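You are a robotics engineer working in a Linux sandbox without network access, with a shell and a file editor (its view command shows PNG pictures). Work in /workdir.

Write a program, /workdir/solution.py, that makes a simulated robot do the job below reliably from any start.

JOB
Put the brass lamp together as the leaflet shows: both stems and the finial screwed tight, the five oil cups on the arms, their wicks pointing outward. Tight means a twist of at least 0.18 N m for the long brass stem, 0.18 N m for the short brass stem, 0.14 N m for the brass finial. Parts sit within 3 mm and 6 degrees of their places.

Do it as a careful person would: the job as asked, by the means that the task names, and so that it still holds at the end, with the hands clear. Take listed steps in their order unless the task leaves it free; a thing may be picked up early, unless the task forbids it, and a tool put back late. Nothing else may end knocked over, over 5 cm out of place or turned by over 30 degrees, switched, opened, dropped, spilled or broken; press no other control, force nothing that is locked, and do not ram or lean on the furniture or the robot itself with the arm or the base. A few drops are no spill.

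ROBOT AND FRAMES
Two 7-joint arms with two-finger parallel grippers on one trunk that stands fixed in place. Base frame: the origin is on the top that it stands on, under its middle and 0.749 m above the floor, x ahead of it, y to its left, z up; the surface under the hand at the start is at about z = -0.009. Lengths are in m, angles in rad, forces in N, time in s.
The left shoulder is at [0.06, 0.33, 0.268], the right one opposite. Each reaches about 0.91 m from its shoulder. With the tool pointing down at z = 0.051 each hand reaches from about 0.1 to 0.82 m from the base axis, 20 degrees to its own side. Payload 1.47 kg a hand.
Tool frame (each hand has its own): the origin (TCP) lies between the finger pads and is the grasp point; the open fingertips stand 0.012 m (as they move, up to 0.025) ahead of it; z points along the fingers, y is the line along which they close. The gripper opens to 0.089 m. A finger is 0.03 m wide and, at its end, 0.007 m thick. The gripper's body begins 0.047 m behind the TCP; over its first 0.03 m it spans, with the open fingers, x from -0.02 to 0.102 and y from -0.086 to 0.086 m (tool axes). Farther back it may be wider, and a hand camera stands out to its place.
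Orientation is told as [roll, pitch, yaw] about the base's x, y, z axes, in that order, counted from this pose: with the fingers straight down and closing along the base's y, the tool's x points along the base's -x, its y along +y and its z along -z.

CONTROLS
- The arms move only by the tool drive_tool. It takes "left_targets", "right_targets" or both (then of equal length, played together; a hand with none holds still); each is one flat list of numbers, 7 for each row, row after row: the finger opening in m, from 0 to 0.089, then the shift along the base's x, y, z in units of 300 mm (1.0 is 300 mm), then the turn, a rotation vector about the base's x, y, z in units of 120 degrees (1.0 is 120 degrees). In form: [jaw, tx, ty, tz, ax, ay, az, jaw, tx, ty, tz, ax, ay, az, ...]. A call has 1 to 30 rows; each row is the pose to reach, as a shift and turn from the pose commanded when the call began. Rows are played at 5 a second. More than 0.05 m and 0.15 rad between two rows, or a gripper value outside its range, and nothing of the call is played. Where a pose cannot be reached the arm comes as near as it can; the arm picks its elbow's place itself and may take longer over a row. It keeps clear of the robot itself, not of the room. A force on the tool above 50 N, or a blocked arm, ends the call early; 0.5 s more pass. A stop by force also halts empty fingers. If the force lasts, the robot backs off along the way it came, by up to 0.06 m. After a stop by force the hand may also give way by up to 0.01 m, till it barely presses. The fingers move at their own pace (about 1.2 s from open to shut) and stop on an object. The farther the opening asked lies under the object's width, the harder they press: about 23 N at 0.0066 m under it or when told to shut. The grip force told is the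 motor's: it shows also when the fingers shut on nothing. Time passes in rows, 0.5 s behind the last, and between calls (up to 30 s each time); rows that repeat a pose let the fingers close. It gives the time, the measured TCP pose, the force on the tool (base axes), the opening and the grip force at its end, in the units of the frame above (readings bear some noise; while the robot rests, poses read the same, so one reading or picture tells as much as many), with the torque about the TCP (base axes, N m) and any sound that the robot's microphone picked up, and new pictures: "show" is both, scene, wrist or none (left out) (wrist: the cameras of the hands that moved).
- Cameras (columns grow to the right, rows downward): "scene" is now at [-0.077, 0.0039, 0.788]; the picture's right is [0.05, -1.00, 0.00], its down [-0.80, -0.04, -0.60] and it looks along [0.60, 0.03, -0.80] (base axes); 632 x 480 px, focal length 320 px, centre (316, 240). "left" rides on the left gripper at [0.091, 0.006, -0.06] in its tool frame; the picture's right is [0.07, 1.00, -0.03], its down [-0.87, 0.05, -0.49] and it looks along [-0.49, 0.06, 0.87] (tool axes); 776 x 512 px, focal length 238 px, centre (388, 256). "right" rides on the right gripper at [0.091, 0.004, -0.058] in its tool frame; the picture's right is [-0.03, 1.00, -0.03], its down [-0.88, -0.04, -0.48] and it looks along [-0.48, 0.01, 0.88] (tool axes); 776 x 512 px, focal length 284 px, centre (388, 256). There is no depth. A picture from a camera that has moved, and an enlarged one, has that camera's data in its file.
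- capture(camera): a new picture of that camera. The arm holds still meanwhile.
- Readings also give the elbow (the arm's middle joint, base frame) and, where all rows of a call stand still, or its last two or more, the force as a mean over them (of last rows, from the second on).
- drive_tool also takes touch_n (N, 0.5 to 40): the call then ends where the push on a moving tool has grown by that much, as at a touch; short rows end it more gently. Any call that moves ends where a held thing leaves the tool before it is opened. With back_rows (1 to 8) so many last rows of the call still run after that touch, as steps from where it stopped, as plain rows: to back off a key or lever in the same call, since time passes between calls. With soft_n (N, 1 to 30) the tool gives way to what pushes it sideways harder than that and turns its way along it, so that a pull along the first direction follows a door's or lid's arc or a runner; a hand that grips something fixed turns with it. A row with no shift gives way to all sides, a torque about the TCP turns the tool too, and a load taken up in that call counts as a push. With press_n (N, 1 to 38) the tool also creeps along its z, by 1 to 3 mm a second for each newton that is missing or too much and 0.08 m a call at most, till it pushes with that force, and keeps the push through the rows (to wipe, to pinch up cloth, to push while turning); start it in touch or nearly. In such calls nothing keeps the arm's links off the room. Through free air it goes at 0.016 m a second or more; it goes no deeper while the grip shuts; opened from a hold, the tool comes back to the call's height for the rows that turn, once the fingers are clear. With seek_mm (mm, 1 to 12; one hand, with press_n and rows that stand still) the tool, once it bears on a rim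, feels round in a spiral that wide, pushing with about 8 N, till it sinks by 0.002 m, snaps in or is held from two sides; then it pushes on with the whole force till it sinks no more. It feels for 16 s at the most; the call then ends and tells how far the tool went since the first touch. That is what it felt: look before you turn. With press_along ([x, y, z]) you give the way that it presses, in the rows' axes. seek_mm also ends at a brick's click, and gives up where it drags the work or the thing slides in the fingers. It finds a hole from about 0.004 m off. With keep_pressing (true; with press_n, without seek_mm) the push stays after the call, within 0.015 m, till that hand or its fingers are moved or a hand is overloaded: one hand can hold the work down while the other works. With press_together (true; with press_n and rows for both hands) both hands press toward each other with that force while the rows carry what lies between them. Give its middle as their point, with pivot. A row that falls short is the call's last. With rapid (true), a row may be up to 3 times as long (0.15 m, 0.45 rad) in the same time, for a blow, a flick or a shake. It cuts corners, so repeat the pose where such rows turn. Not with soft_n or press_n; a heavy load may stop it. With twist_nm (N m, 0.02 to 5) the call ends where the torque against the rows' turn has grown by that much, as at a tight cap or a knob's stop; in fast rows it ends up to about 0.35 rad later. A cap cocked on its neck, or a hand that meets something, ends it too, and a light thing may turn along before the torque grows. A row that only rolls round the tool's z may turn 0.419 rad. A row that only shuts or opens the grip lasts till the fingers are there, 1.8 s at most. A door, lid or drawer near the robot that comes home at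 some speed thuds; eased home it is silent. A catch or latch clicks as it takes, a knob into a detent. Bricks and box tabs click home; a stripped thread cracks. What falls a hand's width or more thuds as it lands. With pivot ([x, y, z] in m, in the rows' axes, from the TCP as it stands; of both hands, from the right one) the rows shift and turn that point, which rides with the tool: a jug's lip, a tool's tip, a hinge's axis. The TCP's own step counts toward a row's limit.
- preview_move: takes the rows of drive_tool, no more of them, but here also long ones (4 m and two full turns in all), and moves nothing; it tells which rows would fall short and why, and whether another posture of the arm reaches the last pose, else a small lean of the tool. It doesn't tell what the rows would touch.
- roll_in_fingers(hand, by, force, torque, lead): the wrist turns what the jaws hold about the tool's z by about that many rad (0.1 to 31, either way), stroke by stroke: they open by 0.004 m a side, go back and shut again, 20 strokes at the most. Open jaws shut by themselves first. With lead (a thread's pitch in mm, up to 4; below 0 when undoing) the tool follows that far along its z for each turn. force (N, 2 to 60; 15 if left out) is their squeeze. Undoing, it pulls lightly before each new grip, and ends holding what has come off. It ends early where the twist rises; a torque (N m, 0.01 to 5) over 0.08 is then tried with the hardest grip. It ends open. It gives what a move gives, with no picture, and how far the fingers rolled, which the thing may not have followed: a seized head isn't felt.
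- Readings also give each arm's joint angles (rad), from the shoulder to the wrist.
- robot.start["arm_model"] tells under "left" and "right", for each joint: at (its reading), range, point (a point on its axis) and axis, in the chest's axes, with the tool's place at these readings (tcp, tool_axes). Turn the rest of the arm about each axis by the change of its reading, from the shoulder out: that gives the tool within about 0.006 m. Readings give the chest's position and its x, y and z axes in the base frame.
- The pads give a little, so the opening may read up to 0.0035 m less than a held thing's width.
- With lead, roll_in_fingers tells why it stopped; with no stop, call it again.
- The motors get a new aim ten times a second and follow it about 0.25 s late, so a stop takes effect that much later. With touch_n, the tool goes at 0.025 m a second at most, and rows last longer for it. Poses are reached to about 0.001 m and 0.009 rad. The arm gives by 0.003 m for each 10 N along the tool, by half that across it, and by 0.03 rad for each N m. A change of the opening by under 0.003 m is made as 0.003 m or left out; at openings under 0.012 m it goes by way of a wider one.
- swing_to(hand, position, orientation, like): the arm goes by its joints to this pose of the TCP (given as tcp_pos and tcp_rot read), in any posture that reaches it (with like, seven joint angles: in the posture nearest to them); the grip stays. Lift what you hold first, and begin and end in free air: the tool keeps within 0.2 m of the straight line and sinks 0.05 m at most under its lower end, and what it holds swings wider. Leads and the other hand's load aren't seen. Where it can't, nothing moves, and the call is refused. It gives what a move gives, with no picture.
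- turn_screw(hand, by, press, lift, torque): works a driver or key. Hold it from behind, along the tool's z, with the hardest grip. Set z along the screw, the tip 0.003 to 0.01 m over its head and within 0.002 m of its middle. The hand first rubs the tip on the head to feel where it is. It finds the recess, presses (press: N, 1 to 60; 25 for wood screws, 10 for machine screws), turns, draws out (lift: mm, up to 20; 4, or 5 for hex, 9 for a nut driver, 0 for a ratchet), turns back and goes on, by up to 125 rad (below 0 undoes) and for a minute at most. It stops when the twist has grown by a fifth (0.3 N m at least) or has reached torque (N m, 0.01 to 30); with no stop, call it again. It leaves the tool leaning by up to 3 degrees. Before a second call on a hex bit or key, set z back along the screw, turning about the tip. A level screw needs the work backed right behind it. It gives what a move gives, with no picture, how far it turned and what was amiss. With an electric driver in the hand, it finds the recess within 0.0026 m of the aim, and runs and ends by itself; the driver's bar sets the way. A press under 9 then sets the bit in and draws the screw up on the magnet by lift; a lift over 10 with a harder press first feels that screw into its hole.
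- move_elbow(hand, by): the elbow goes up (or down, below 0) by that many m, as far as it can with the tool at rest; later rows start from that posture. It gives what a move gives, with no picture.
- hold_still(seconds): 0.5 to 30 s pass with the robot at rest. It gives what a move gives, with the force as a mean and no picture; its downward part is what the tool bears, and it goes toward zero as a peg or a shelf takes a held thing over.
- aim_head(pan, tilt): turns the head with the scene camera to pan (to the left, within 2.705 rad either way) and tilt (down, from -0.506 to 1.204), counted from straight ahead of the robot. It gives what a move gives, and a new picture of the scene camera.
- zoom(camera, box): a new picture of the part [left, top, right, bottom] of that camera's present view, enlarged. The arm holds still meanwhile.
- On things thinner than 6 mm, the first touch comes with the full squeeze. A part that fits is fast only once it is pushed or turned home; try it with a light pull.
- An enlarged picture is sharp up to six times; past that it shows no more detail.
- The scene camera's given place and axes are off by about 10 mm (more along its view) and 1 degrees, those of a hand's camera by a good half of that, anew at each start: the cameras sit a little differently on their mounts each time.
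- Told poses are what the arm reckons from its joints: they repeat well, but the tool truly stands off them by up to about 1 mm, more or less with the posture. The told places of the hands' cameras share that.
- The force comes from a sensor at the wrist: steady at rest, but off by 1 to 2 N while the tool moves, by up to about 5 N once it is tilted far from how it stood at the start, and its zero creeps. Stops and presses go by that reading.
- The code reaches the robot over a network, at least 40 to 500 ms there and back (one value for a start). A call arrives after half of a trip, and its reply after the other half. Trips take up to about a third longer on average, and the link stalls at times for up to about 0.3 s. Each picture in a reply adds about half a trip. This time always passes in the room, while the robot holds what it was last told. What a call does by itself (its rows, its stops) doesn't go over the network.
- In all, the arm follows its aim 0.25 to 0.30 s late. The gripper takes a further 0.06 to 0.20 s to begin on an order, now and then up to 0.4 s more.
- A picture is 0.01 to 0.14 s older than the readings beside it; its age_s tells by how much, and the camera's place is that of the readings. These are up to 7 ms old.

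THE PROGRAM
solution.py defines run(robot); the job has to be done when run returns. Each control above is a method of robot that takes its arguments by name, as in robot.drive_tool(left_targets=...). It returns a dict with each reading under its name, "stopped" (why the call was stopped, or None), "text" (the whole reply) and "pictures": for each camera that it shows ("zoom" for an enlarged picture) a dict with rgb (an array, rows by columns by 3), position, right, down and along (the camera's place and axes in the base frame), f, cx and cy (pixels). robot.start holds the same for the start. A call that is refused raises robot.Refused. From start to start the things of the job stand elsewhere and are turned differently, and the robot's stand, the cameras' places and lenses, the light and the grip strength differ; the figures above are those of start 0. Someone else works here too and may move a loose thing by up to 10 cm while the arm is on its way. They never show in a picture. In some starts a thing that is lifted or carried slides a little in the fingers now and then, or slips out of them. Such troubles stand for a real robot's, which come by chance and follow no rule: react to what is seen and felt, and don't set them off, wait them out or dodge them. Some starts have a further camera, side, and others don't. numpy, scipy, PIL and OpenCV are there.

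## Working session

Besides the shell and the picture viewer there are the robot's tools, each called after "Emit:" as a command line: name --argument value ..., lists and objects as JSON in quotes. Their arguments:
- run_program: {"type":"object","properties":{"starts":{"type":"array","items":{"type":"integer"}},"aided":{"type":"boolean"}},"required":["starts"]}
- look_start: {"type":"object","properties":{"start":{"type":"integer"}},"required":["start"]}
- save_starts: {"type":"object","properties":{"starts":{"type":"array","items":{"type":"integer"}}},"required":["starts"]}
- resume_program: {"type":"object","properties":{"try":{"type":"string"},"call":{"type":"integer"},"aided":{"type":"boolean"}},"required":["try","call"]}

Start 0 reads:
time: 0.0
left_tcp_pos: [0.4882, 0.4157, 0.2647]
left_tcp_rot: [0.0, 0.0, 0.0]
left_force: [0.0, 0.0, 0.0]
left_wrist_torque: [0.0, 0.0, 0.0]
left_finger_gap: 0.0888
left_grip_force: 0.2
left_joint angles: [-1.131, -0.209, 0.866, 2.075, 0.171, 1.208, 2.803]
left_elbow: [0.0842, 0.2882, 0.5621]
right_tcp_pos: [0.4535, -0.0893, 0.2808]
right_tcp_rot: [0.0, 0.0, 0.0]
right_force: [0.0, 0.0, 0.0]
right_wrist_torque: [0.0, 0.0, 0.0]
right_finger_gap: 0.0888
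right_grip_force: 0.1
right_joint angles: [0.464, -0.056, 0.082, 1.951, 0.005, 1.246, -2.597]
right_elbow: [0.0899, -0.3099, 0.564]
chest position: [0.0, 0.0001, 0.2682]
chest axes: [[1.0, -0.0001, 0.0], [0.0001, 1.0, 0.0], [0.0, 0.0, 1.0]]
head pan, tilt: [0.047, 0.925]
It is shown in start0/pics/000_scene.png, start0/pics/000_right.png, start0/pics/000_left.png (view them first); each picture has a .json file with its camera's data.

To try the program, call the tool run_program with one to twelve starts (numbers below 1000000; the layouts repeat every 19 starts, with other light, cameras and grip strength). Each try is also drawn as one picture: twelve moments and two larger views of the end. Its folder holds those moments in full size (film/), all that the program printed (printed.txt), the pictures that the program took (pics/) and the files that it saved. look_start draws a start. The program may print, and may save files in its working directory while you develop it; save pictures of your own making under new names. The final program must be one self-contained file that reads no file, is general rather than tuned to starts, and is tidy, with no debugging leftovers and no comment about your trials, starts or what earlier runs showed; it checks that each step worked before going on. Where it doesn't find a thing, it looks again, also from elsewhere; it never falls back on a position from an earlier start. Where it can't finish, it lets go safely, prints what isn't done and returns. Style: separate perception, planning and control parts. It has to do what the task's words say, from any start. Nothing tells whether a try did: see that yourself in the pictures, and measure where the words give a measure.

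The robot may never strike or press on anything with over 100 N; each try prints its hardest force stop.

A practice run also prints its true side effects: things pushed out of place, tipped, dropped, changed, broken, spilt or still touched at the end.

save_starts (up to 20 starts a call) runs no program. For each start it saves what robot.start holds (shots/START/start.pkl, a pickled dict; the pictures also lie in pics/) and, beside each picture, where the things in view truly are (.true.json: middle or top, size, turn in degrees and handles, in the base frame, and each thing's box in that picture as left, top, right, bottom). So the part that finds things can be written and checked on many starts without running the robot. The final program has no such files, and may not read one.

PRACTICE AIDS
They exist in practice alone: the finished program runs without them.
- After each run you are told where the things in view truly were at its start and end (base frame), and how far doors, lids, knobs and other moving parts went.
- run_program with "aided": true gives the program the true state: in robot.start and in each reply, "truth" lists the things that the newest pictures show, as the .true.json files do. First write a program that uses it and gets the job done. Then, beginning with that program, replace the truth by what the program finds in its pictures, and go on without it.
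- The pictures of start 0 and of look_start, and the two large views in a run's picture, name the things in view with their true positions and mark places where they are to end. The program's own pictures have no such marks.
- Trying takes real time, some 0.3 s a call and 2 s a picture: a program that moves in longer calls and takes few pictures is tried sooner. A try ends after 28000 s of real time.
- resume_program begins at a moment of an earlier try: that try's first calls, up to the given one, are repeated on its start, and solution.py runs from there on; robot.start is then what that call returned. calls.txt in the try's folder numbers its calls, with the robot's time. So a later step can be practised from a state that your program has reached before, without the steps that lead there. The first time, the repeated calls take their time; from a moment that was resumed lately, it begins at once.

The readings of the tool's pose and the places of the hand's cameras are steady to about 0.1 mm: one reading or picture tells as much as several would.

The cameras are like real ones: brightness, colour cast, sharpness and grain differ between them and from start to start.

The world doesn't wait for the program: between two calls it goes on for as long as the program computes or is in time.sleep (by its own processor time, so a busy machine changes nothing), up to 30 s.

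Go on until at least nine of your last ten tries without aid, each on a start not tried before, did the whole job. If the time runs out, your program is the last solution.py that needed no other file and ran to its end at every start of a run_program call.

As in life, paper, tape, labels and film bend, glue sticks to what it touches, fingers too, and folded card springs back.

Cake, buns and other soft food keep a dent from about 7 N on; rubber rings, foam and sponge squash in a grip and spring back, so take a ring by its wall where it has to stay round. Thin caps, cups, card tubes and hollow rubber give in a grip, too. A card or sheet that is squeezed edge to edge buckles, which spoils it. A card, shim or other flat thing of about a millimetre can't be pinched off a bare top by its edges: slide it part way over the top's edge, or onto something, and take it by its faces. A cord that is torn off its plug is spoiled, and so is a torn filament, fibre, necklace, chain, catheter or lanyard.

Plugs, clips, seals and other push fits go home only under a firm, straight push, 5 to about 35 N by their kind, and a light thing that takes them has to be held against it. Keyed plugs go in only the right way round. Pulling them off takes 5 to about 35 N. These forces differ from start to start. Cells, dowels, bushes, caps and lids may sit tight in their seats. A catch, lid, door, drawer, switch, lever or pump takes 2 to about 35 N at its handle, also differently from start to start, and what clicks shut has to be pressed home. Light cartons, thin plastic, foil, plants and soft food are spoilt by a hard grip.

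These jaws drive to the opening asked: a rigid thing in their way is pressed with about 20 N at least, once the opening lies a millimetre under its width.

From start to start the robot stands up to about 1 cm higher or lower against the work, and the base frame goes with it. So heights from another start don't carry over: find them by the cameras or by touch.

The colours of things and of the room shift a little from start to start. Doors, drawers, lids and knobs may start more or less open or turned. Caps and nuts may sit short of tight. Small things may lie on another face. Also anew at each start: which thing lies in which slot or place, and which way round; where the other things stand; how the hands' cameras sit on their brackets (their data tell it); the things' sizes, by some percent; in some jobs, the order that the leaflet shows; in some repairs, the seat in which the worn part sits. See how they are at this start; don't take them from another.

```bash
cd /workdir; ls -laR . | head -50; cat start0/pics/*.json; nproc; python3 -V
```

```text
.:
total 16
drwxr-xr-x  4 agent agent 4096 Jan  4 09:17 .
drwxr-xr-x 22 root  root  4096 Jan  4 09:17 ..
drwxr-xr-x  2 agent agent 4096 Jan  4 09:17 pics
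drwxr-xr-x  3 agent agent 4096 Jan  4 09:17 start0

./pics:
total 8
drwxr-xr-x 2 agent agent 4096 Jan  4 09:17 .
drwxr-xr-x 4 agent agent 4096 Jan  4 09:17 ..

./start0:
total 12
drwxr-xr-x 3 agent agent 4096 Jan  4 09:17 .
drwxr-xr-x 4 agent agent 4096 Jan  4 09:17 ..
drwxr-xr-x 2 agent agent 4096 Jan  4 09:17 pics

./start0/pics:
total 1508
drwxr-xr-x 2 agent agent   4096 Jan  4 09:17 .
drwxr-xr-x 3 agent agent   4096 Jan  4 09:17 ..
-rw-r--r-- 1 agent agent    194 Jan  1  1970 000_left.json
-rw-r--r-- 1 agent agent 471559 Jan  1  1970 000_left.png
-rw-r--r-- 1 agent agent    198 Jan  1  1970 000_right.json
-rw-r--r-- 1 agent agent 616705 Jan  1  1970 000_right.png
-rw-r--r-- 1 agent agent    197 Jan  1  1970 000_scene.json
-rw-r--r-- 1 agent agent 429097 Jan  1  1970 000_scene.png
{"position": [0.3971, 0.4215, 0.3254], "right": [-0.072, 0.997, 0.0301], "down": [0.8693, 0.0479, 0.492], "along": [0.489, 0.0616, -0.8701], "f": 238.1, "cx": 388.0, "cy": 256.0, "age_s": 0.048}{"position": [0.3613, -0.0856, 0.3405], "right": [0.0285, 0.9991, 0.0322], "down": [0.8791, -0.0404, 0.475], "along": [0.4758, 0.0147, -0.8794], "f": 283.5, "cx": 388.0, "cy": 256.0, "age_s": 0.026}{"position": [-0.077, 0.0039, 0.788], "right": [0.0477, -0.9989, 0.0], "down": [-0.7982, -0.0381, -0.6012], "along": [0.6005, 0.0287, -0.7991], "f": 319.5, "cx": 316.0, "cy": 240.0, "age_s": 0.032}2
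Python 3.13.15
```

View /workdir/start0/pics/000_scene.png

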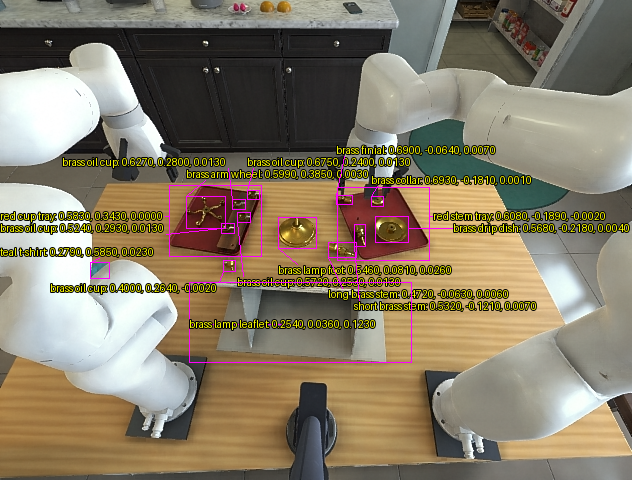

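View /workdir/start0/pics/000_right.png

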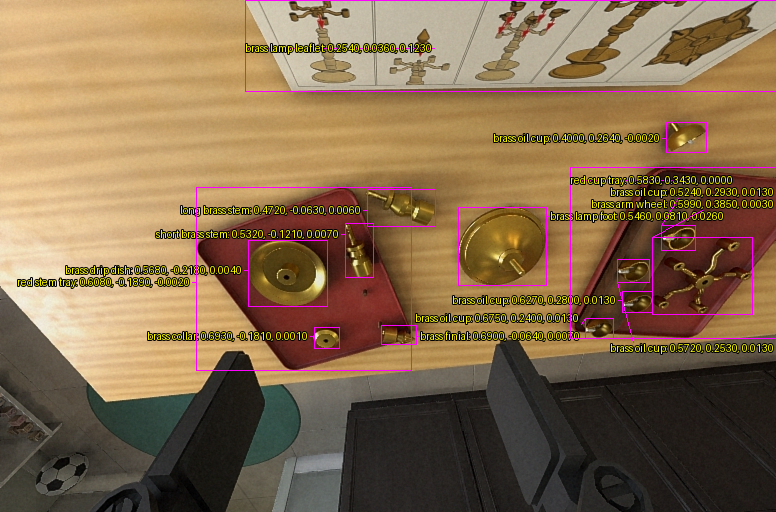

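View /workdir/start0/pics/000_left.png

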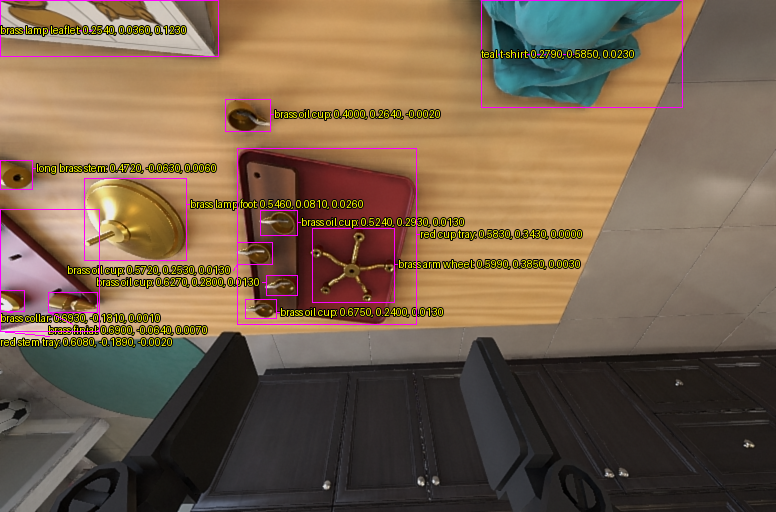

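Emit:
save_starts --starts '[0,1,2,3,4,5,6,7,8,9,10,11,12,13,14,15,16,17,18,19]'

```text
shots/0: start.pkl, pics/000_scene.true.json, pics/000_right.true.json, pics/000_left.true.json
shots/1: start.pkl, pics/000_scene.true.json, pics/000_right.true.json, pics/000_left.true.json, pics/000_side.true.json
shots/2: start.pkl, pics/000_scene.true.json, pics/000_right.true.json, pics/000_left.true.json, pics/000_side.true.json
shots/3: start.pkl, pics/000_scene.true.json, pics/000_right.true.json, pics/000_left.true.json, pics/000_side.true.json
shots/4: start.pkl, pics/000_scene.true.json, pics/000_right.true.json, pics/000_left.true.json
shots/5: start.pkl, pics/000_scene.true.json, pics/000_right.true.json, pics/000_left.true.json
shots/6: start.pkl, pics/000_scene.true.json, pics/000_right.true.json, pics/000_left.true.json, pics/000_side.true.json
shots/7: start.pkl, pics/000_scene.true.json, pics/000_right.true.json, pics/000_left.true.json
shots/8: start.pkl, pics/000_scene.true.json, pics/000_right.true.json, pics/000_left.true.json, pics/000_side.true.json
shots/9: start.pkl, pics/000_scene.true.json, pics/000_right.true.json, pics/000_left.true.json, pics/000_side.true.json
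shots/10: start.pkl, pics/000_scene.true.json, pics/000_right.true.json, pics/000_left.true.json, pics/000_side.true.json
shots/11: start.pkl, pics/000_scene.true.json, pics/000_right.true.json, pics/000_left.true.json, pics/000_side.true.json
shots/12: start.pkl, pics/000_scene.true.json, pics/000_right.true.json, pics/000_left.true.json
shots/13: start.pkl, pics/000_scene.true.json, pics/000_right.true.json, pics/000_left.true.json, pics/000_side.true.json
shots/14: start.pkl, pics/000_scene.true.json, pics/000_right.true.json, pics/000_left.true.json, pics/000_side.true.json
shots/15: start.pkl, pics/000_scene.true.json, pics/000_right.true.json, pics/000_left.true.json
shots/16: start.pkl, pics/000_scene.true.json, pics/000_right.true.json, pics/000_left.true.json
shots/17: start.pkl, pics/000_scene.true.json, pics/000_right.true.json, pics/000_left.true.json, pics/000_side.true.json
shots/18: start.pkl, pics/000_scene.true.json, pics/000_right.true.json, pics/000_left.true.json
shots/19: start.pkl, pics/000_scene.true.json, pics/000_right.true.json, pics/000_left.true.json, pics/000_side.true.json
```

```bash
cd /workdir; ls -R shots/1; cat shots/0/pics/000_scene.true.json; python3 -c "
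import pickle
d=pickle.load(open('shots/1/start.pkl','rb'))
for k,v in d.items():
    if k=='pictures':
        for c,p in v.items():
            print(c,{a:(b if a!='rgb' else b.shape) for a,b in p.items()})
    else: print(k,repr(v))
"; pip list 2>/dev/null; free -g
```

```text
shots/1:
pics
start.pkl

shots/1/pics:
000_left.json
000_left.png
000_left.true.json
000_right.json
000_right.png
000_right.true.json
000_scene.json
000_scene.png
000_scene.true.json
000_side.json
000_side.png
000_side.true.json
{"time_s": 0.0, "things": [{"name": "brass lamp foot", "centre": [0.546, 0.081, 0.026], "size": [0.121, 0.121, 0.07], "yaw": -154.0, "tilt": 0, "foot_top_z": [-0.009, 0.061], "box": [278, 217, 316, 248]}, {"name": "brass drip dish", "centre": [0.568, -0.218, 0.004], "size": [0.106, 0.106, 0.019], "yaw": 85.0, "tilt": 0, "foot_top_z": [-0.005, 0.014], "box": [375, 216, 408, 242]}, {"name": "brass collar", "centre": [0.693, -0.181, 0.001], "size": [0.04, 0.038, 0.013], "yaw": -13.0, "tilt": 0, "foot_top_z": [-0.005, 0.008], "box": [371, 196, 383, 206]}, {"name": "brass arm wheel", "centre": [0.599, 0.385, 0.003], "size": [0.126, 0.121, 0.017], "yaw": 79.0, "tilt": 0, "foot_top_z": [-0.005, 0.012], "box": [186, 196, 225, 228]}, {"name": "brass oil cup", "centre": [0.675, 0.24, 0.013], "size": [0.04, 0.03, 0.028], "yaw": -97.0, "tilt": 0, "foot_top_z": [-0.002, 0.027], "box": [247, 190, 259, 199]}, {"name": "brass oil cup", "centre": [0.627, 0.28, 0.013], "size": [0.04, 0.03, 0.028], "yaw": -93.0, "tilt": 0, "foot_top_z": [-0.002, 0.027], "box": [232, 199, 245, 209]}, {"name": "brass oil cup", "centre": [0.572, 0.253, 0.013], "size": [0.04, 0.03, 0.028], "yaw": -97.0, "tilt": 0, "foot_top_z": [-0.002, 0.027], "box": [237, 212, 250, 222]}, {"name": "brass oil cup", "centre":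 [0.524, 0.293, 0.013], "size": [0.04, 0.03, 0.028], "yaw": -97.0, "tilt": 0, "foot_top_z": [-0.002, 0.027], "box": [221, 223, 234, 233]}, {"name": "brass oil cup", "centre": [0.4, 0.264, -0.002], "size": [0.04, 0.03, 0.028], "yaw": 86.0, "tilt": 53, "foot_top_z": [-0.03, 0.027], "box": [223, 260, 235, 271]}, {"name": "long brass stem", "centre": [0.472, -0.063, 0.006], "size": [0.029, 0.029, 0.083], "yaw": -19.0, "tilt": 89, "foot_top_z": [-0.014, 0.025], "box": [328, 242, 356, 257]}, {"name": "short brass stem", "centre": [0.532, -0.121, 0.007], "size": [0.026, 0.026, 0.072], "yaw": -167.0, "tilt": 92, "foot_top_z": [-0.007, 0.022], "box": [354, 224, 365, 246]}, {"name": "brass finial", "centre": [0.69, -0.064, 0.007], "size": [0.026, 0.026, 0.053], "yaw": -17.0, "tilt": 90, "foot_top_z": [-0.01, 0.025], "box": [336, 195, 352, 204]}, {"name": "red cup tray", "centre": [0.583, 0.343, 0.0], "size": [0.227, 0.265, 0.019], "yaw": 83.0, "tilt": 0, "foot_top_z": [-0.009, 0.01], "box": [169, 185, 261, 256]}, {"name": "brass lamp leaflet", "centre": [0.254, 0.036, 0.123], "size": [0.42, 0.193, 0.265], "yaw": 89.0, "tilt": 0, "foot_top_z": [-0.009, 0.256], "box": [189, 282, 411, 362]}, {"name": "red stem tray", "centre": [0.608, -0.189, -0.002], "size": [0.227, 0.265, 0.014], "yaw": 108.0, "tilt": 0, "foot_top_z": [-0.009, 0.005], "box": [337, 187, 429, 260]}, {"name": "teal t-shirt", "centre": [0.279, 0.585, 0.023], "corners": [[0.166, 0.528, -0.001], [0.243, 0.483, -0.008], [0.372, 0.664, -0.006], [0.322, 0.69, -0.005]], "top_z": 0.102, "own_corners": [[0.268, 0.664, -0.008], [0.283, 0.593, -0.008], [0.185, 0.528, -0.008], [0.351, 0.646, -0.008]], "lies_open": 0.2, "neck": [0.264, 0.5, -0.004], "box": [90, 262, 109, 278]}]}stopped None
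text 'time: 0.0\nleft_tcp_pos: [0.3908, 0.2489, 0.2989]\nleft_tcp_rot: [0.0, 0.0, 0.002]\nleft_force: [0.0, 0.0, 0.0]\nleft_wrist_torque: [0.0, 0.0, 0.0]\nleft_finger_gap: 0.0888\nleft_grip_force: 0.1\nleft_joint angles: [0.831, -0.539, -0.466, 2.278, -0.237, 1.361, -2.667]\nleft_elbow: [0.0031, 0.4269, 0.544]\nright_tcp_pos: [0.4988, -0.0473, 0.2621]\nright_tcp_rot: [0.0, 0.0, 0.002]\nright_force: [0.0, 0.0, 0.0]\nright_wrist_torque: [0.0, 0.0, 0.0]\nright_finger_gap: 0.0888\nright_grip_force: 0.0\nright_joint angles: [0.152, 0.171, 0.457, 1.754, -0.08, 1.234, -2.513]\nright_elbow: [0.152, -0.293, 0.5489]\nchest position: [0.0001, -0.0002, 0.2681]\nchest axes: [[1.0, 0.0004, 0.0], [-0.0004, 1.0, 0.0], [0.0, 0.0, 1.0]]'
time 0.0
left_tcp_pos [0.3908, 0.2489, 0.2989]
left_tcp_rot [0.0, 0.0, 0.002]
left_force [0.0, 0.0, 0.0]
left_wrist_torque [0.0, 0.0, 0.0]
left_finger_gap 0.0888
left_grip_force 0.1
left_joint angles [0.831, -0.539, -0.466, 2.278, -0.237, 1.361, -2.667]
left_elbow [0.0031, 0.4269, 0.544]
right_tcp_pos [0.4988, -0.0473, 0.2621]
right_tcp_rot [0.0, 0.0, 0.002]
right_force [0.0, 0.0, 0.0]
right_wrist_torque [0.0, 0.0, 0.0]
right_finger_gap 0.0888
right_grip_force 0.0
right_joint angles [0.152, 0.171, 0.457, 1.754, -0.08, 1.234, -2.513]
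right_elbow [0.152, -0.293, 0.5489]
chest position [0.0001, -0.0002, 0.2681]
chest axes [[1.0, 0.0004, 0.0], [-0.0004, 1.0, 0.0], [0.0, 0.0, 1.0]]
scene {'position': array([ 1.9017, -0.0371,  1.4232]), 'right': array([0.3561, 0.9345, 0.    ]), 'down': array([ 0.4337, -0.1652, -0.8858]), 'along': array([-0.8277,  0.3154, -0.4641]), 'f': 324.3, 'cx': 316.0, 'cy': 240.0, 'age_s': 0.082, 'rgb': (480, 632, 3)}
right {'position': array([ 0.4065, -0.0422,  0.3216]), 'right': array([0.0568, 0.9937, 0.0965]), 'down': array([ 0.8747, -0.0961,  0.4752]), 'along': array([ 0.4815,  0.0574, -0.8746]), 'f': 279.9, 'cx': 388.0, 'cy': 256.0, 'age_s': 0.024, 'rgb': (512, 776, 3)}
left {'position': array([0.3007, 0.2425, 0.3616]), 'right': array([0.0846, 0.9961, 0.0256]), 'down': array([ 0.8784, -0.0866,  0.47  ]), 'along': array([ 0.4704, -0.0174, -0.8823]), 'f': 288.8, 'cx': 388.0, 'cy': 256.0, 'age_s': 0.028, 'rgb': (512, 776, 3)}
side {'position': array([ 1.1213, -1.204 ,  1.4835]), 'right': array([0.9277, 0.3734, 0.    ]), 'down': array([ 0.1737, -0.4315, -0.8852]), 'along': array([-0.3305,  0.8212, -0.4651]), 'f': 358.9, 'cx': 382.5, 'cy': 267.5, 'fy': 359.3, 'dist': array([-1.275e-01,  3.310e-02,  1.000e-04,  1.000e-04,  0.000e+00]), 'model': 'radial', 'age_s': 0.113, 'rgb': (520, 784, 3)}
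arm_model {'left': {'at': [0.83078, -0.53948, -0.46565, 2.27835, -0.23736, 1.36083, -2.66599], 'range': [[-3.05433, 3.05433], [-2.02458, 2.05949], [-3.05433, 3.05433], [-0.05236, 3.15905], [-3.05433, 3.05433], [-1.65806, 3.10669], [-3.05433, 3.05433]], 'point': [[0.06, 0.33, 0.0], [0.06, 0.33, 0.0], [-0.0415, 0.4412, 0.2514], [0.0031, 0.4273, 0.2755], [0.3234, 0.2834, 0.2776], [0.3234, 0.2834, 0.2776], [0.3909, 0.2486, 0.1806]], 'axis': [[0.0, 0.0, -1.0], [0.7385, 0.6743, 0.0], [0.3464, -0.3794, -0.858], [0.4001, 0.887, -0.2307], [-0.8699, 0.4467, 0.2089], [0.4567, 0.8896, -0.0007], [0.0007, 0.0005, 1.0]], 'slides': [False, False, False, False, False, False, False], 'tcp': [0.3908, 0.2486, 0.0308], 'tool_axes': [[-1.0, -0.0014, 0.0007], [-0.0014, 1.0, -0.0005], [-0.0007, -0.0005, -1.0]]}, 'right': {'at': [0.15167, 0.17087, 0.45675, 1.75406, -0.07994, 1.23447, -2.51293], 'range': [[-3.05433, 3.05433], [-2.02458, 2.05949], [-3.05433, 3.05433], [-0.05236, 3.15905], [-3.05433, 3.05433], [-1.65806, 3.10669], [-3.05433, 3.05433]], 'point': [[0.06, -0.33, 0.0], [0.06, -0.33, 0.0], [0.1092, -0.3225, 0.2888], [0.1516, -0.2926, 0.2808], [0.4373, -0.0923, 0.2408], [0.4373, -0.0923, 0.2408], [0.4988, -0.0476, 0.1439]], 'axis': [[0.0, 0.0, 1.0], [-0.1512, 0.9885, 0.0], [0.168, 0.0257, 0.9854], [-0.5653, 0.8215, 0.075], [0.7635, 0.5554, -0.3295], [-0.5884, 0.8086, -0.0003], [0.0006, 0.0, -1.0]], 'slides': [False, False, False, False, False, False, False], 'tcp': [0.4989, -0.0476, -0.0059], 'tool_axes': [[-1.0, -0.0005, -0.0006], [-0.0005, 1.0, 0.0], [0.0006, 0.0, -1.0]]}}
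               total        used        free      shared  buff/cache   available
Mem:               3           0           3           0           0           3
Swap:              0           0           0
```

```bash
cd /workdir; mkdir -p tmp; python3 -c "
import pickle,numpy as np
from PIL import Image
for name,rng in (('a',range(0,10)),('b',range(10,20))):
    ims=[]
    for s in rng:
        d=pickle.load(open(f'shots/{s}/start.pkl','rb'))
        im=Image.fromarray(d['pictures']['scene']['rgb'][130:380,110:520]).resize((820,500),Image.LANCZOS)
        ims.append(np.array(im))
    Image.fromarray(np.vstack([np.hstack(ims[i:i+2]) for i in range(0,10,2)])).save(f'tmp/scene_{name}.png')
"
```

```text
(no output)
```

View /workdir/tmp/scene_a.png

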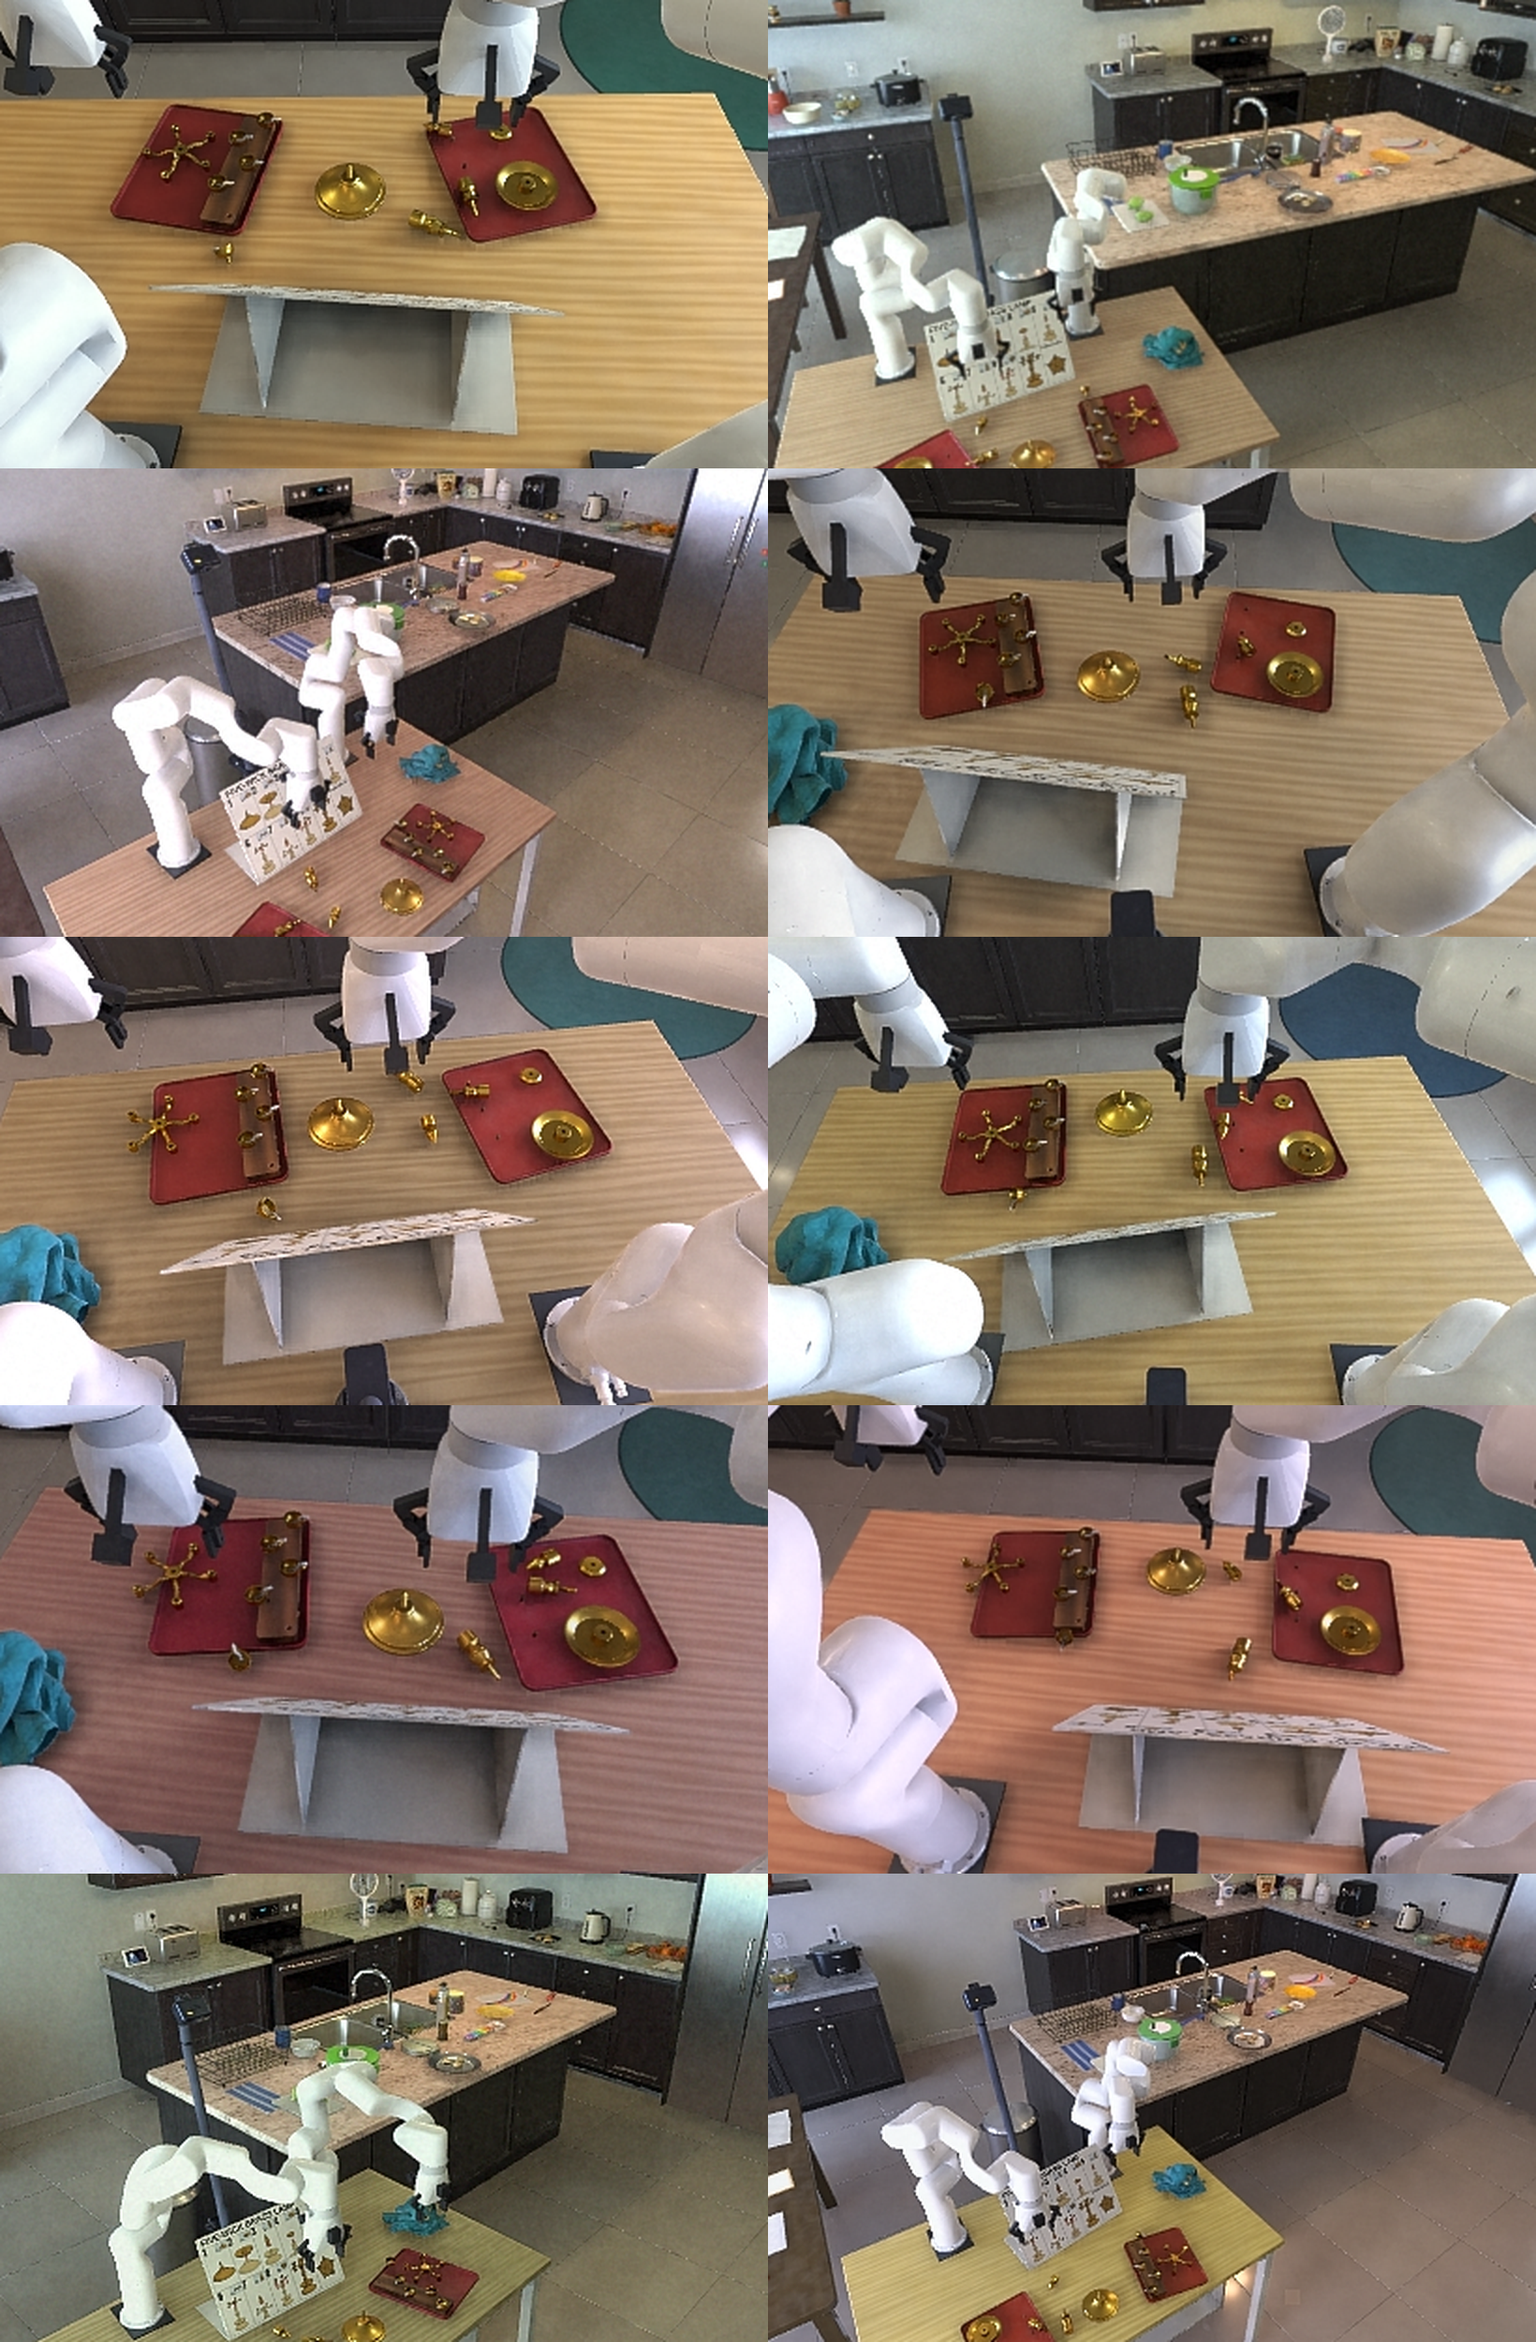

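View /workdir/tmp/scene_b.png

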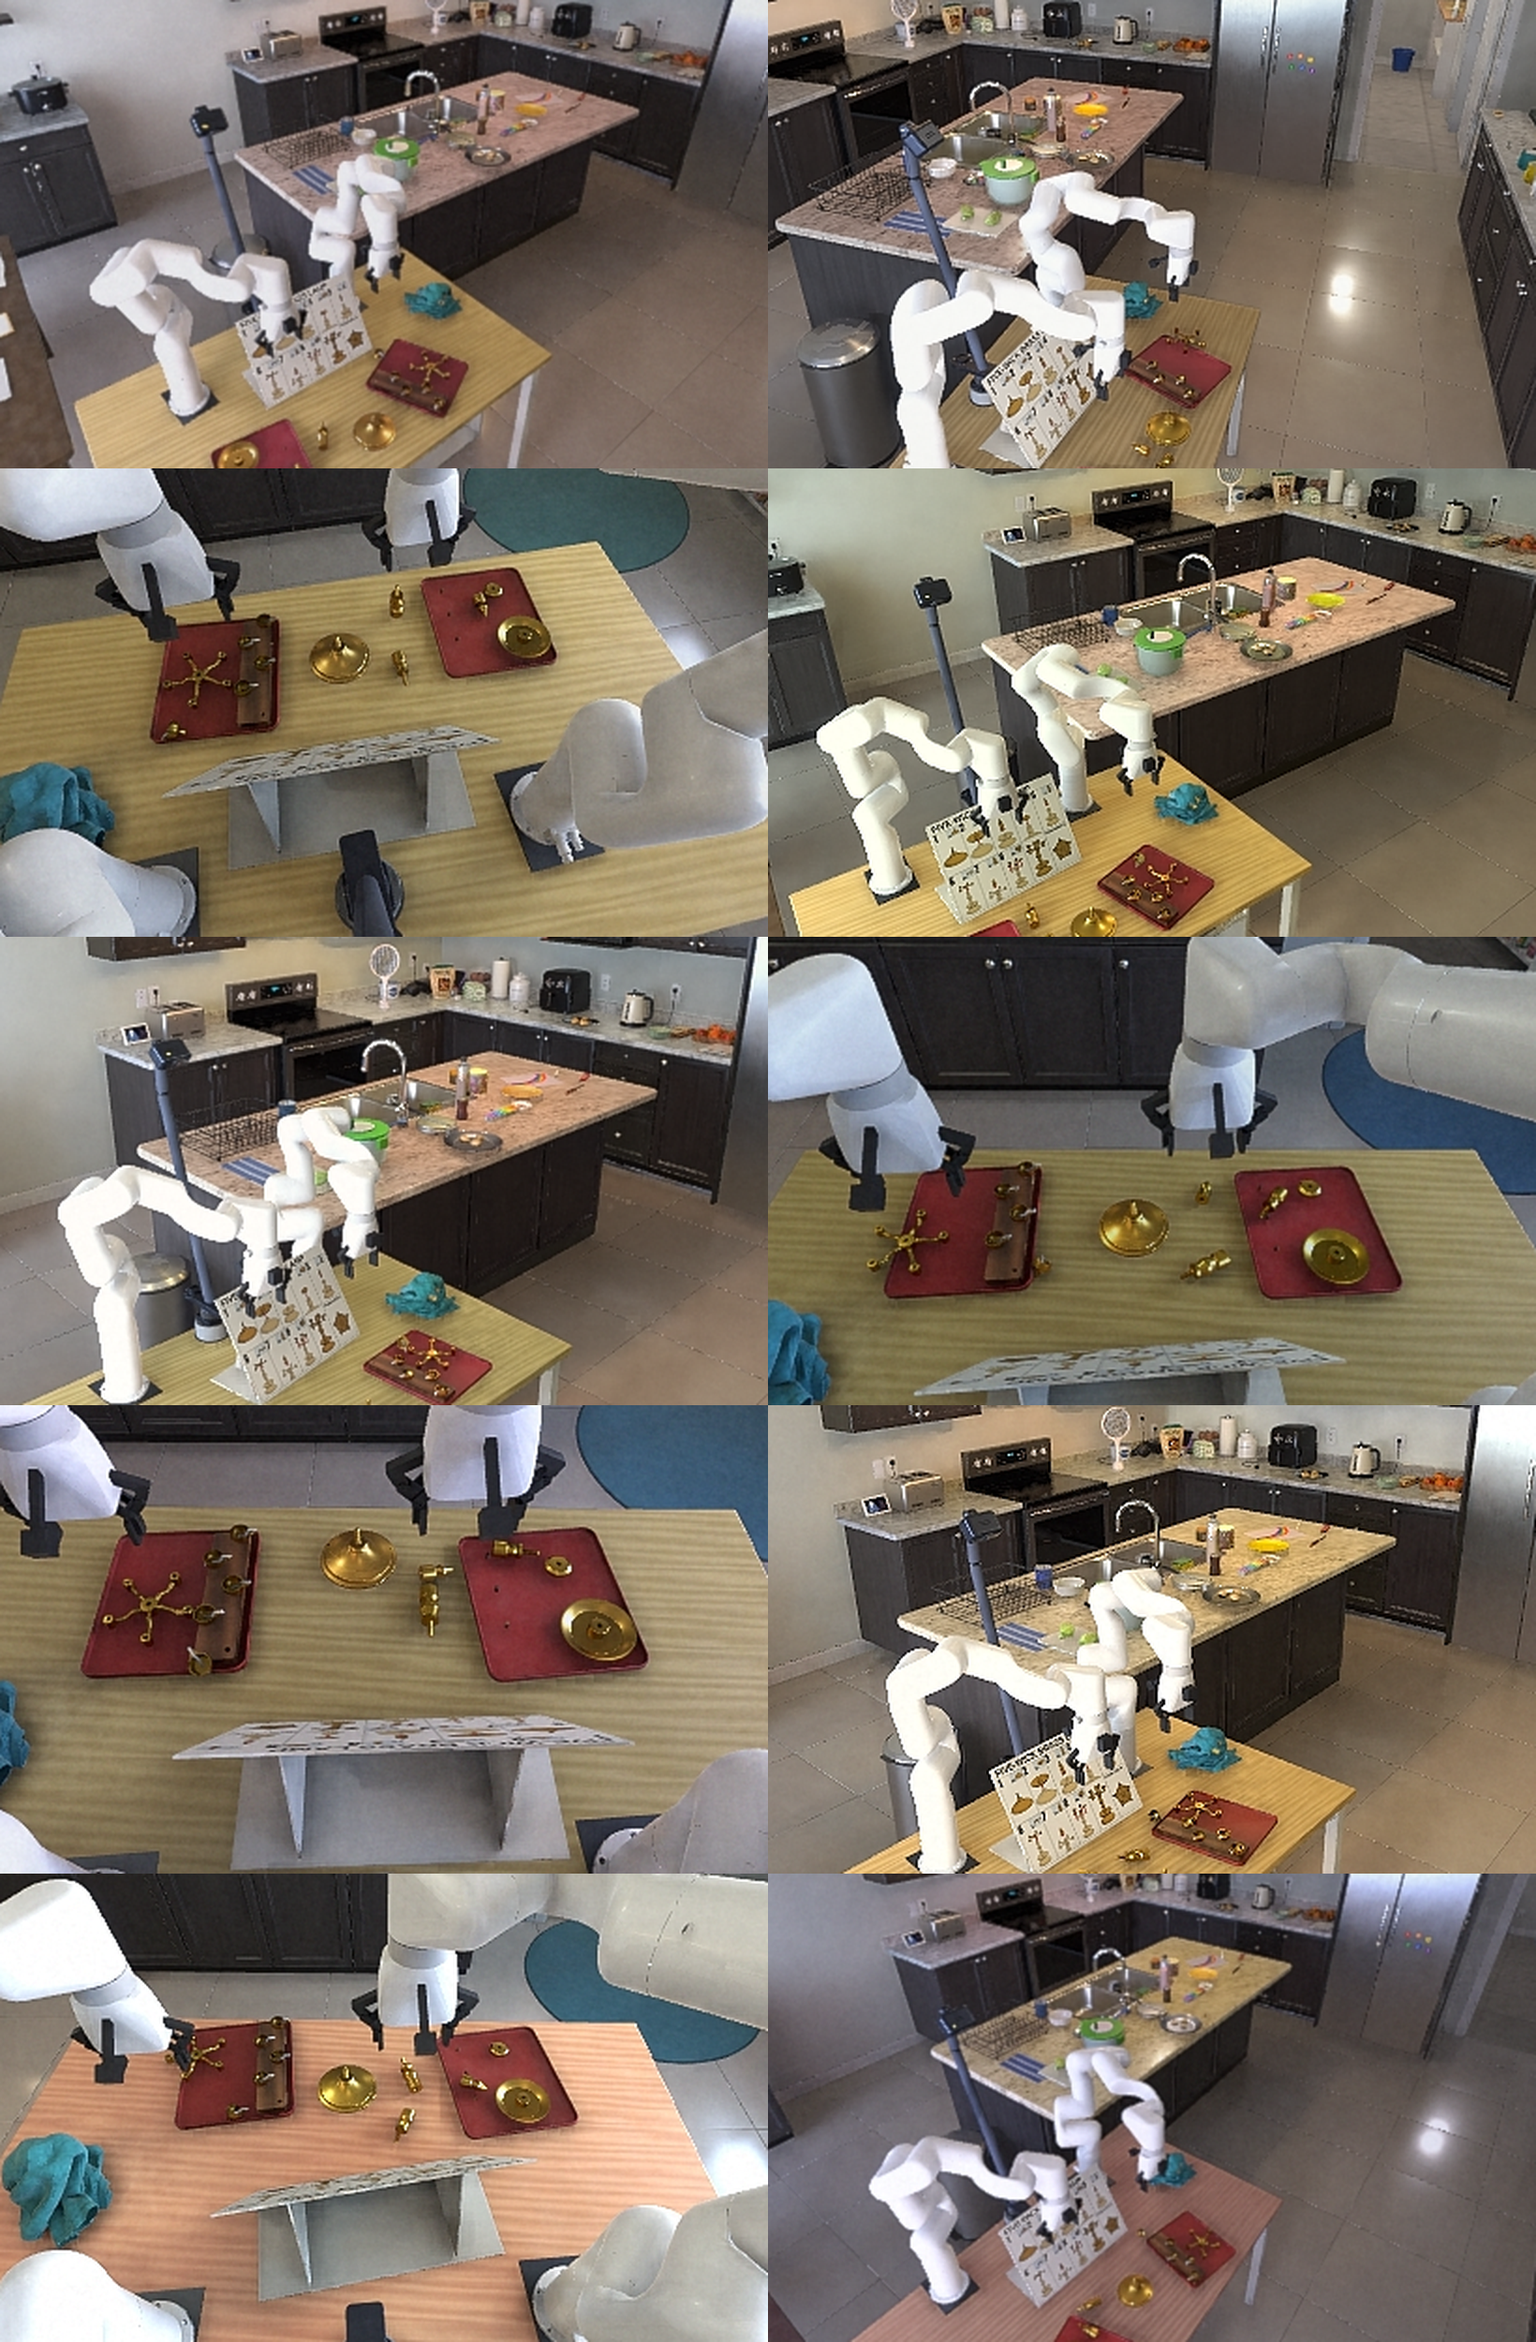

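```bash
cd /workdir; cat shots/1/pics/000_scene.true.json | python3 -c "
import json,sys
for t in json.load(sys.stdin)['things']: print(t['name'],t['box'])"
cat > solution.py <<'E'
import numpy as np
from scipy.spatial.transform import Rotation as Rot
def run(robot):
    print([a for a in dir(robot) if not a.startswith('_')])
    print(robot.start.get('truth'))
    r=robot.swing_to(hand='right',position=[0.45,-0.0,0.22],orientation=[0,-0.6,3.1])
    print(r)
    r=robot.capture(camera='right')
    print({k:v for k,v in r['pictures']['right'].items() if k!='rgb'})
    print(r['text'])
    r=robot.zoom(camera='right',box=[188,106,588,406])
    print({k:(v if k!='rgb' else v.shape) for k,v in r['pictures']['zoom'].items()})
    print({k:v for k,v in r.items() if k!='pictures'})
E
```

```text
brass lamp foot [239, 364, 264, 385]
brass drip dish [175, 374, 198, 392]
brass collar [187, 394, 197, 402]
brass arm wheel [295, 342, 318, 362]
brass oil cup [286, 370, 294, 377]
brass oil cup [290, 361, 298, 367]
brass oil cup [280, 355, 288, 361]
brass oil cup [284, 347, 292, 352]Traceback (most recent call last):
  File "<string>", line 3, in <module>
    for t in json.load(sys.stdin)['things']: print(t['name'],t['box'])
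                                                             ~^^^^^^^
KeyError: 'box'
```

Emit:
run_program --starts '[1]' --aided true

```text
start 1: the program ran to its end; ended at 4 s after 3 calls; force stops 0; side effects: none; picture: runs/002_start1/film.png
truly, at the start (base frame, m): brass lamp foot middle [0.612, 0.05, 0.034], turned -73.0 degrees; brass drip dish middle [0.562, -0.278, 0.01], turned 146.0 degrees; brass collar middle [0.661, -0.253, 0.007], turned 5.0 degrees; brass arm wheel middle [0.57, 0.386, 0.009], turned 18.0 degrees; brass oil cup middle [0.704, 0.24, 0.019], turned -89.0 degrees; brass oil cup middle [0.648, 0.276, 0.019], turned -89.0 degrees; brass oil cup middle [0.593, 0.239, 0.019], turned -89.0 degrees; brass oil cup middle [0.537, 0.275, 0.019], turned -89.0 degrees; brass oil cup middle [0.412, 0.253, 0.005], turned 178.0 degrees; long brass stem middle [0.578, -0.088, 0.013], turned 105.0 degrees; short brass stem middle [0.683, -0.172, 0.014], turned 23.0 degrees; brass finial middle [0.452, -0.081, 0.008], turned -28.0 degrees; brass lamp leaflet middle [0.265, 0.018, 0.129], turned 97.0 degrees; red stem tray middle [0.595, -0.234, 0.004], turned 111.0 degrees; red cup tray middle [0.592, 0.337, 0.006], turned 91.0 degrees; teal t-shirt middle [0.325, 0.593, 0.028], its own corners (two of the hem, then the upper outer ends) [[0.319, 0.672, -0.002], [0.329, 0.6, -0.003], [0.228, 0.542, -0.003], [0.401, 0.649, -0.003]], the middle of its top edge [0.305, 0.509, 0.001], 20% lying open
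truly, at the end (base frame, m): brass lamp foot middle [0.612, 0.05, 0.034], turned -73.0 degrees; brass drip dish middle [0.562, -0.278, 0.01], turned 146.0 degrees; brass collar middle [0.661, -0.253, 0.007], turned 5.0 degrees; brass arm wheel middle [0.57, 0.386, 0.009], turned 18.0 degrees; brass oil cup middle [0.704, 0.24, 0.019], turned -89.0 degrees; brass oil cup middle [0.648, 0.276, 0.019], turned -89.0 degrees; brass oil cup middle [0.593, 0.239, 0.019], turned -89.0 degrees; brass oil cup middle [0.537, 0.275, 0.019], turned -89.0 degrees; brass oil cup middle [0.412, 0.253, 0.005], turned 178.0 degrees; long brass stem middle [0.578, -0.088, 0.013], turned 105.0 degrees; short brass stem middle [0.683, -0.172, 0.014], turned 23.0 degrees; brass finial middle [0.452, -0.081, 0.008], turned -28.0 degrees; brass lamp leaflet middle [0.265, 0.018, 0.129], turned 97.0 degrees; red stem tray middle [0.595, -0.234, 0.004], turned 111.0 degrees; red cup tray middle [0.592, 0.337, 0.006], turned 91.0 degrees; teal t-shirt middle [0.325, 0.593, 0.028], its own corners (two of the hem, then the upper outer ends) [[0.319, 0.672, -0.002], [0.329, 0.6, -0.003], [0.228, 0.542, -0.003], [0.401, 0.649, -0.003]], the middle of its top edge [0.305, 0.509, 0.001], 20% lying open
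entre': [0.612, 0.05, 0.034], 'size': [0.13, 0.13, 0.075], 'yaw': -73.0, 'tilt': 0, 'foot_top_z': [-0.004, 0.071]}, {'name': 'brass drip dish', 'centre': [0.562, -0.278, 0.01], 'size': [0.113, 0.113, 0.02], 'yaw': 146.0, 'tilt': 0, 'foot_top_z': [0.0, 0.02]}, {'name': 'brass collar', 'centre': [0.661, -0.253, 0.007], 'size': [0.043, 0.04, 0.014], 'yaw': 5.0, 'tilt': 0, 'foot_top_z': [0.0, 0.014]}, {'name': 'brass arm wheel', 'centre': [0.57, 0.386, 0.009], 'size': [0.135, 0.129, 0.018], 'yaw': 18.0, 'tilt': 0, 'foot_top_z': [0.0, 0.018]}, {'name': 'brass oil cup', 'centre': [0.704, 0.24, 0.019], 'size': [0.043, 0.032, 0.03], 'yaw': -89.0, 'tilt': 0, 'foot_top_z': [0.004, 0.035]}, {'name': 'brass oil cup', 'centre': [0.648, 0.276, 0.019], 'size': [0.043, 0.032, 0.03], 'yaw': -89.0, 'tilt': 0, 'foot_top_z': [0.004, 0.035]}, {'name': 'brass oil cup', 'centre': [0.593, 0.239, 0.019], 'size': [0.043, 0.032, 0.03], 'yaw': -89.0, 'tilt': 0, 'foot_top_z': [0.004, 0.035]}, {'name': 'brass oil cup', 'centre': [0.537, 0.275, 0.019], 'size': [0.043, 0.032, 0.03], 'yaw': -89.0, 'tilt': 0, 'foot_top_z': [0.004, 0.035]}, {'name': 'brass oil cup', 'centre': [0.412, 0.253, 0.005], 'size': [0.043, 0.032, 0.03], 'yaw': 178.0, 'tilt': 47, 'foot_top_z': [-0.022, 0.031]}, {'name': 'long brass stem', 'centre': [0.578, -0.088, 0.013], 'size': [0.031, 0.031, 0.089], 'yaw': 105.0, 'tilt': 88, 'foot_top_z': [-0.004, 0.03]}, {'name': 'short brass stem', 'centre': [0.683, -0.172, 0.014], 'size': [0.028, 0.028, 0.077], 'yaw': 23.0, 'tilt': 91, 'foot_top_z': [-0.001, 0.029]}, {'name': 'brass finial', 'centre': [0.452, -0.081, 0.008], 'size': [0.027, 0.027, 0.057], 'yaw': -28.0, 'tilt': 97, 'foot_top_z': [-0.009, 0.025]}, {'name': 'brass lamp leaflet', 'centre': [0.265, 0.018, 0.129], 'size': [0.42, 0.193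, 0.265], 'yaw': 97.0, 'tilt': 0, 'foot_top_z': [-0.004, 0.261]}, {'name': 'red stem tray', 'centre': [0.595, -0.234, 0.004], 'size': [0.243, 0.284, 0.015], 'yaw': 111.0, 'tilt': 0, 'foot_top_z': [-0.004, 0.011]}, {'name': 'red cup tray', 'centre': [0.592, 0.337, 0.006], 'size': [0.243, 0.284, 0.02], 'yaw': 91.0, 'tilt': 0, 'foot_top_z': [-0.004, 0.016]}, {'name': 'teal t-shirt', 'centre': [0.325, 0.593, 0.028], 'corners': [[0.209, 0.543, 0.004], [0.283, 0.493, -0.002], [0.423, 0.665, 0.0], [0.374, 0.695, 0.0]], 'top_z': 0.107, 'own_corners': [[0.319, 0.672, -0.002], [0.329, 0.6, -0.003], [0.228, 0.542, -0.003], [0.401, 0.649, -0.003]], 'lies_open': 0.2, 'neck': [0.305, 0.509, 0.001]}]}
```

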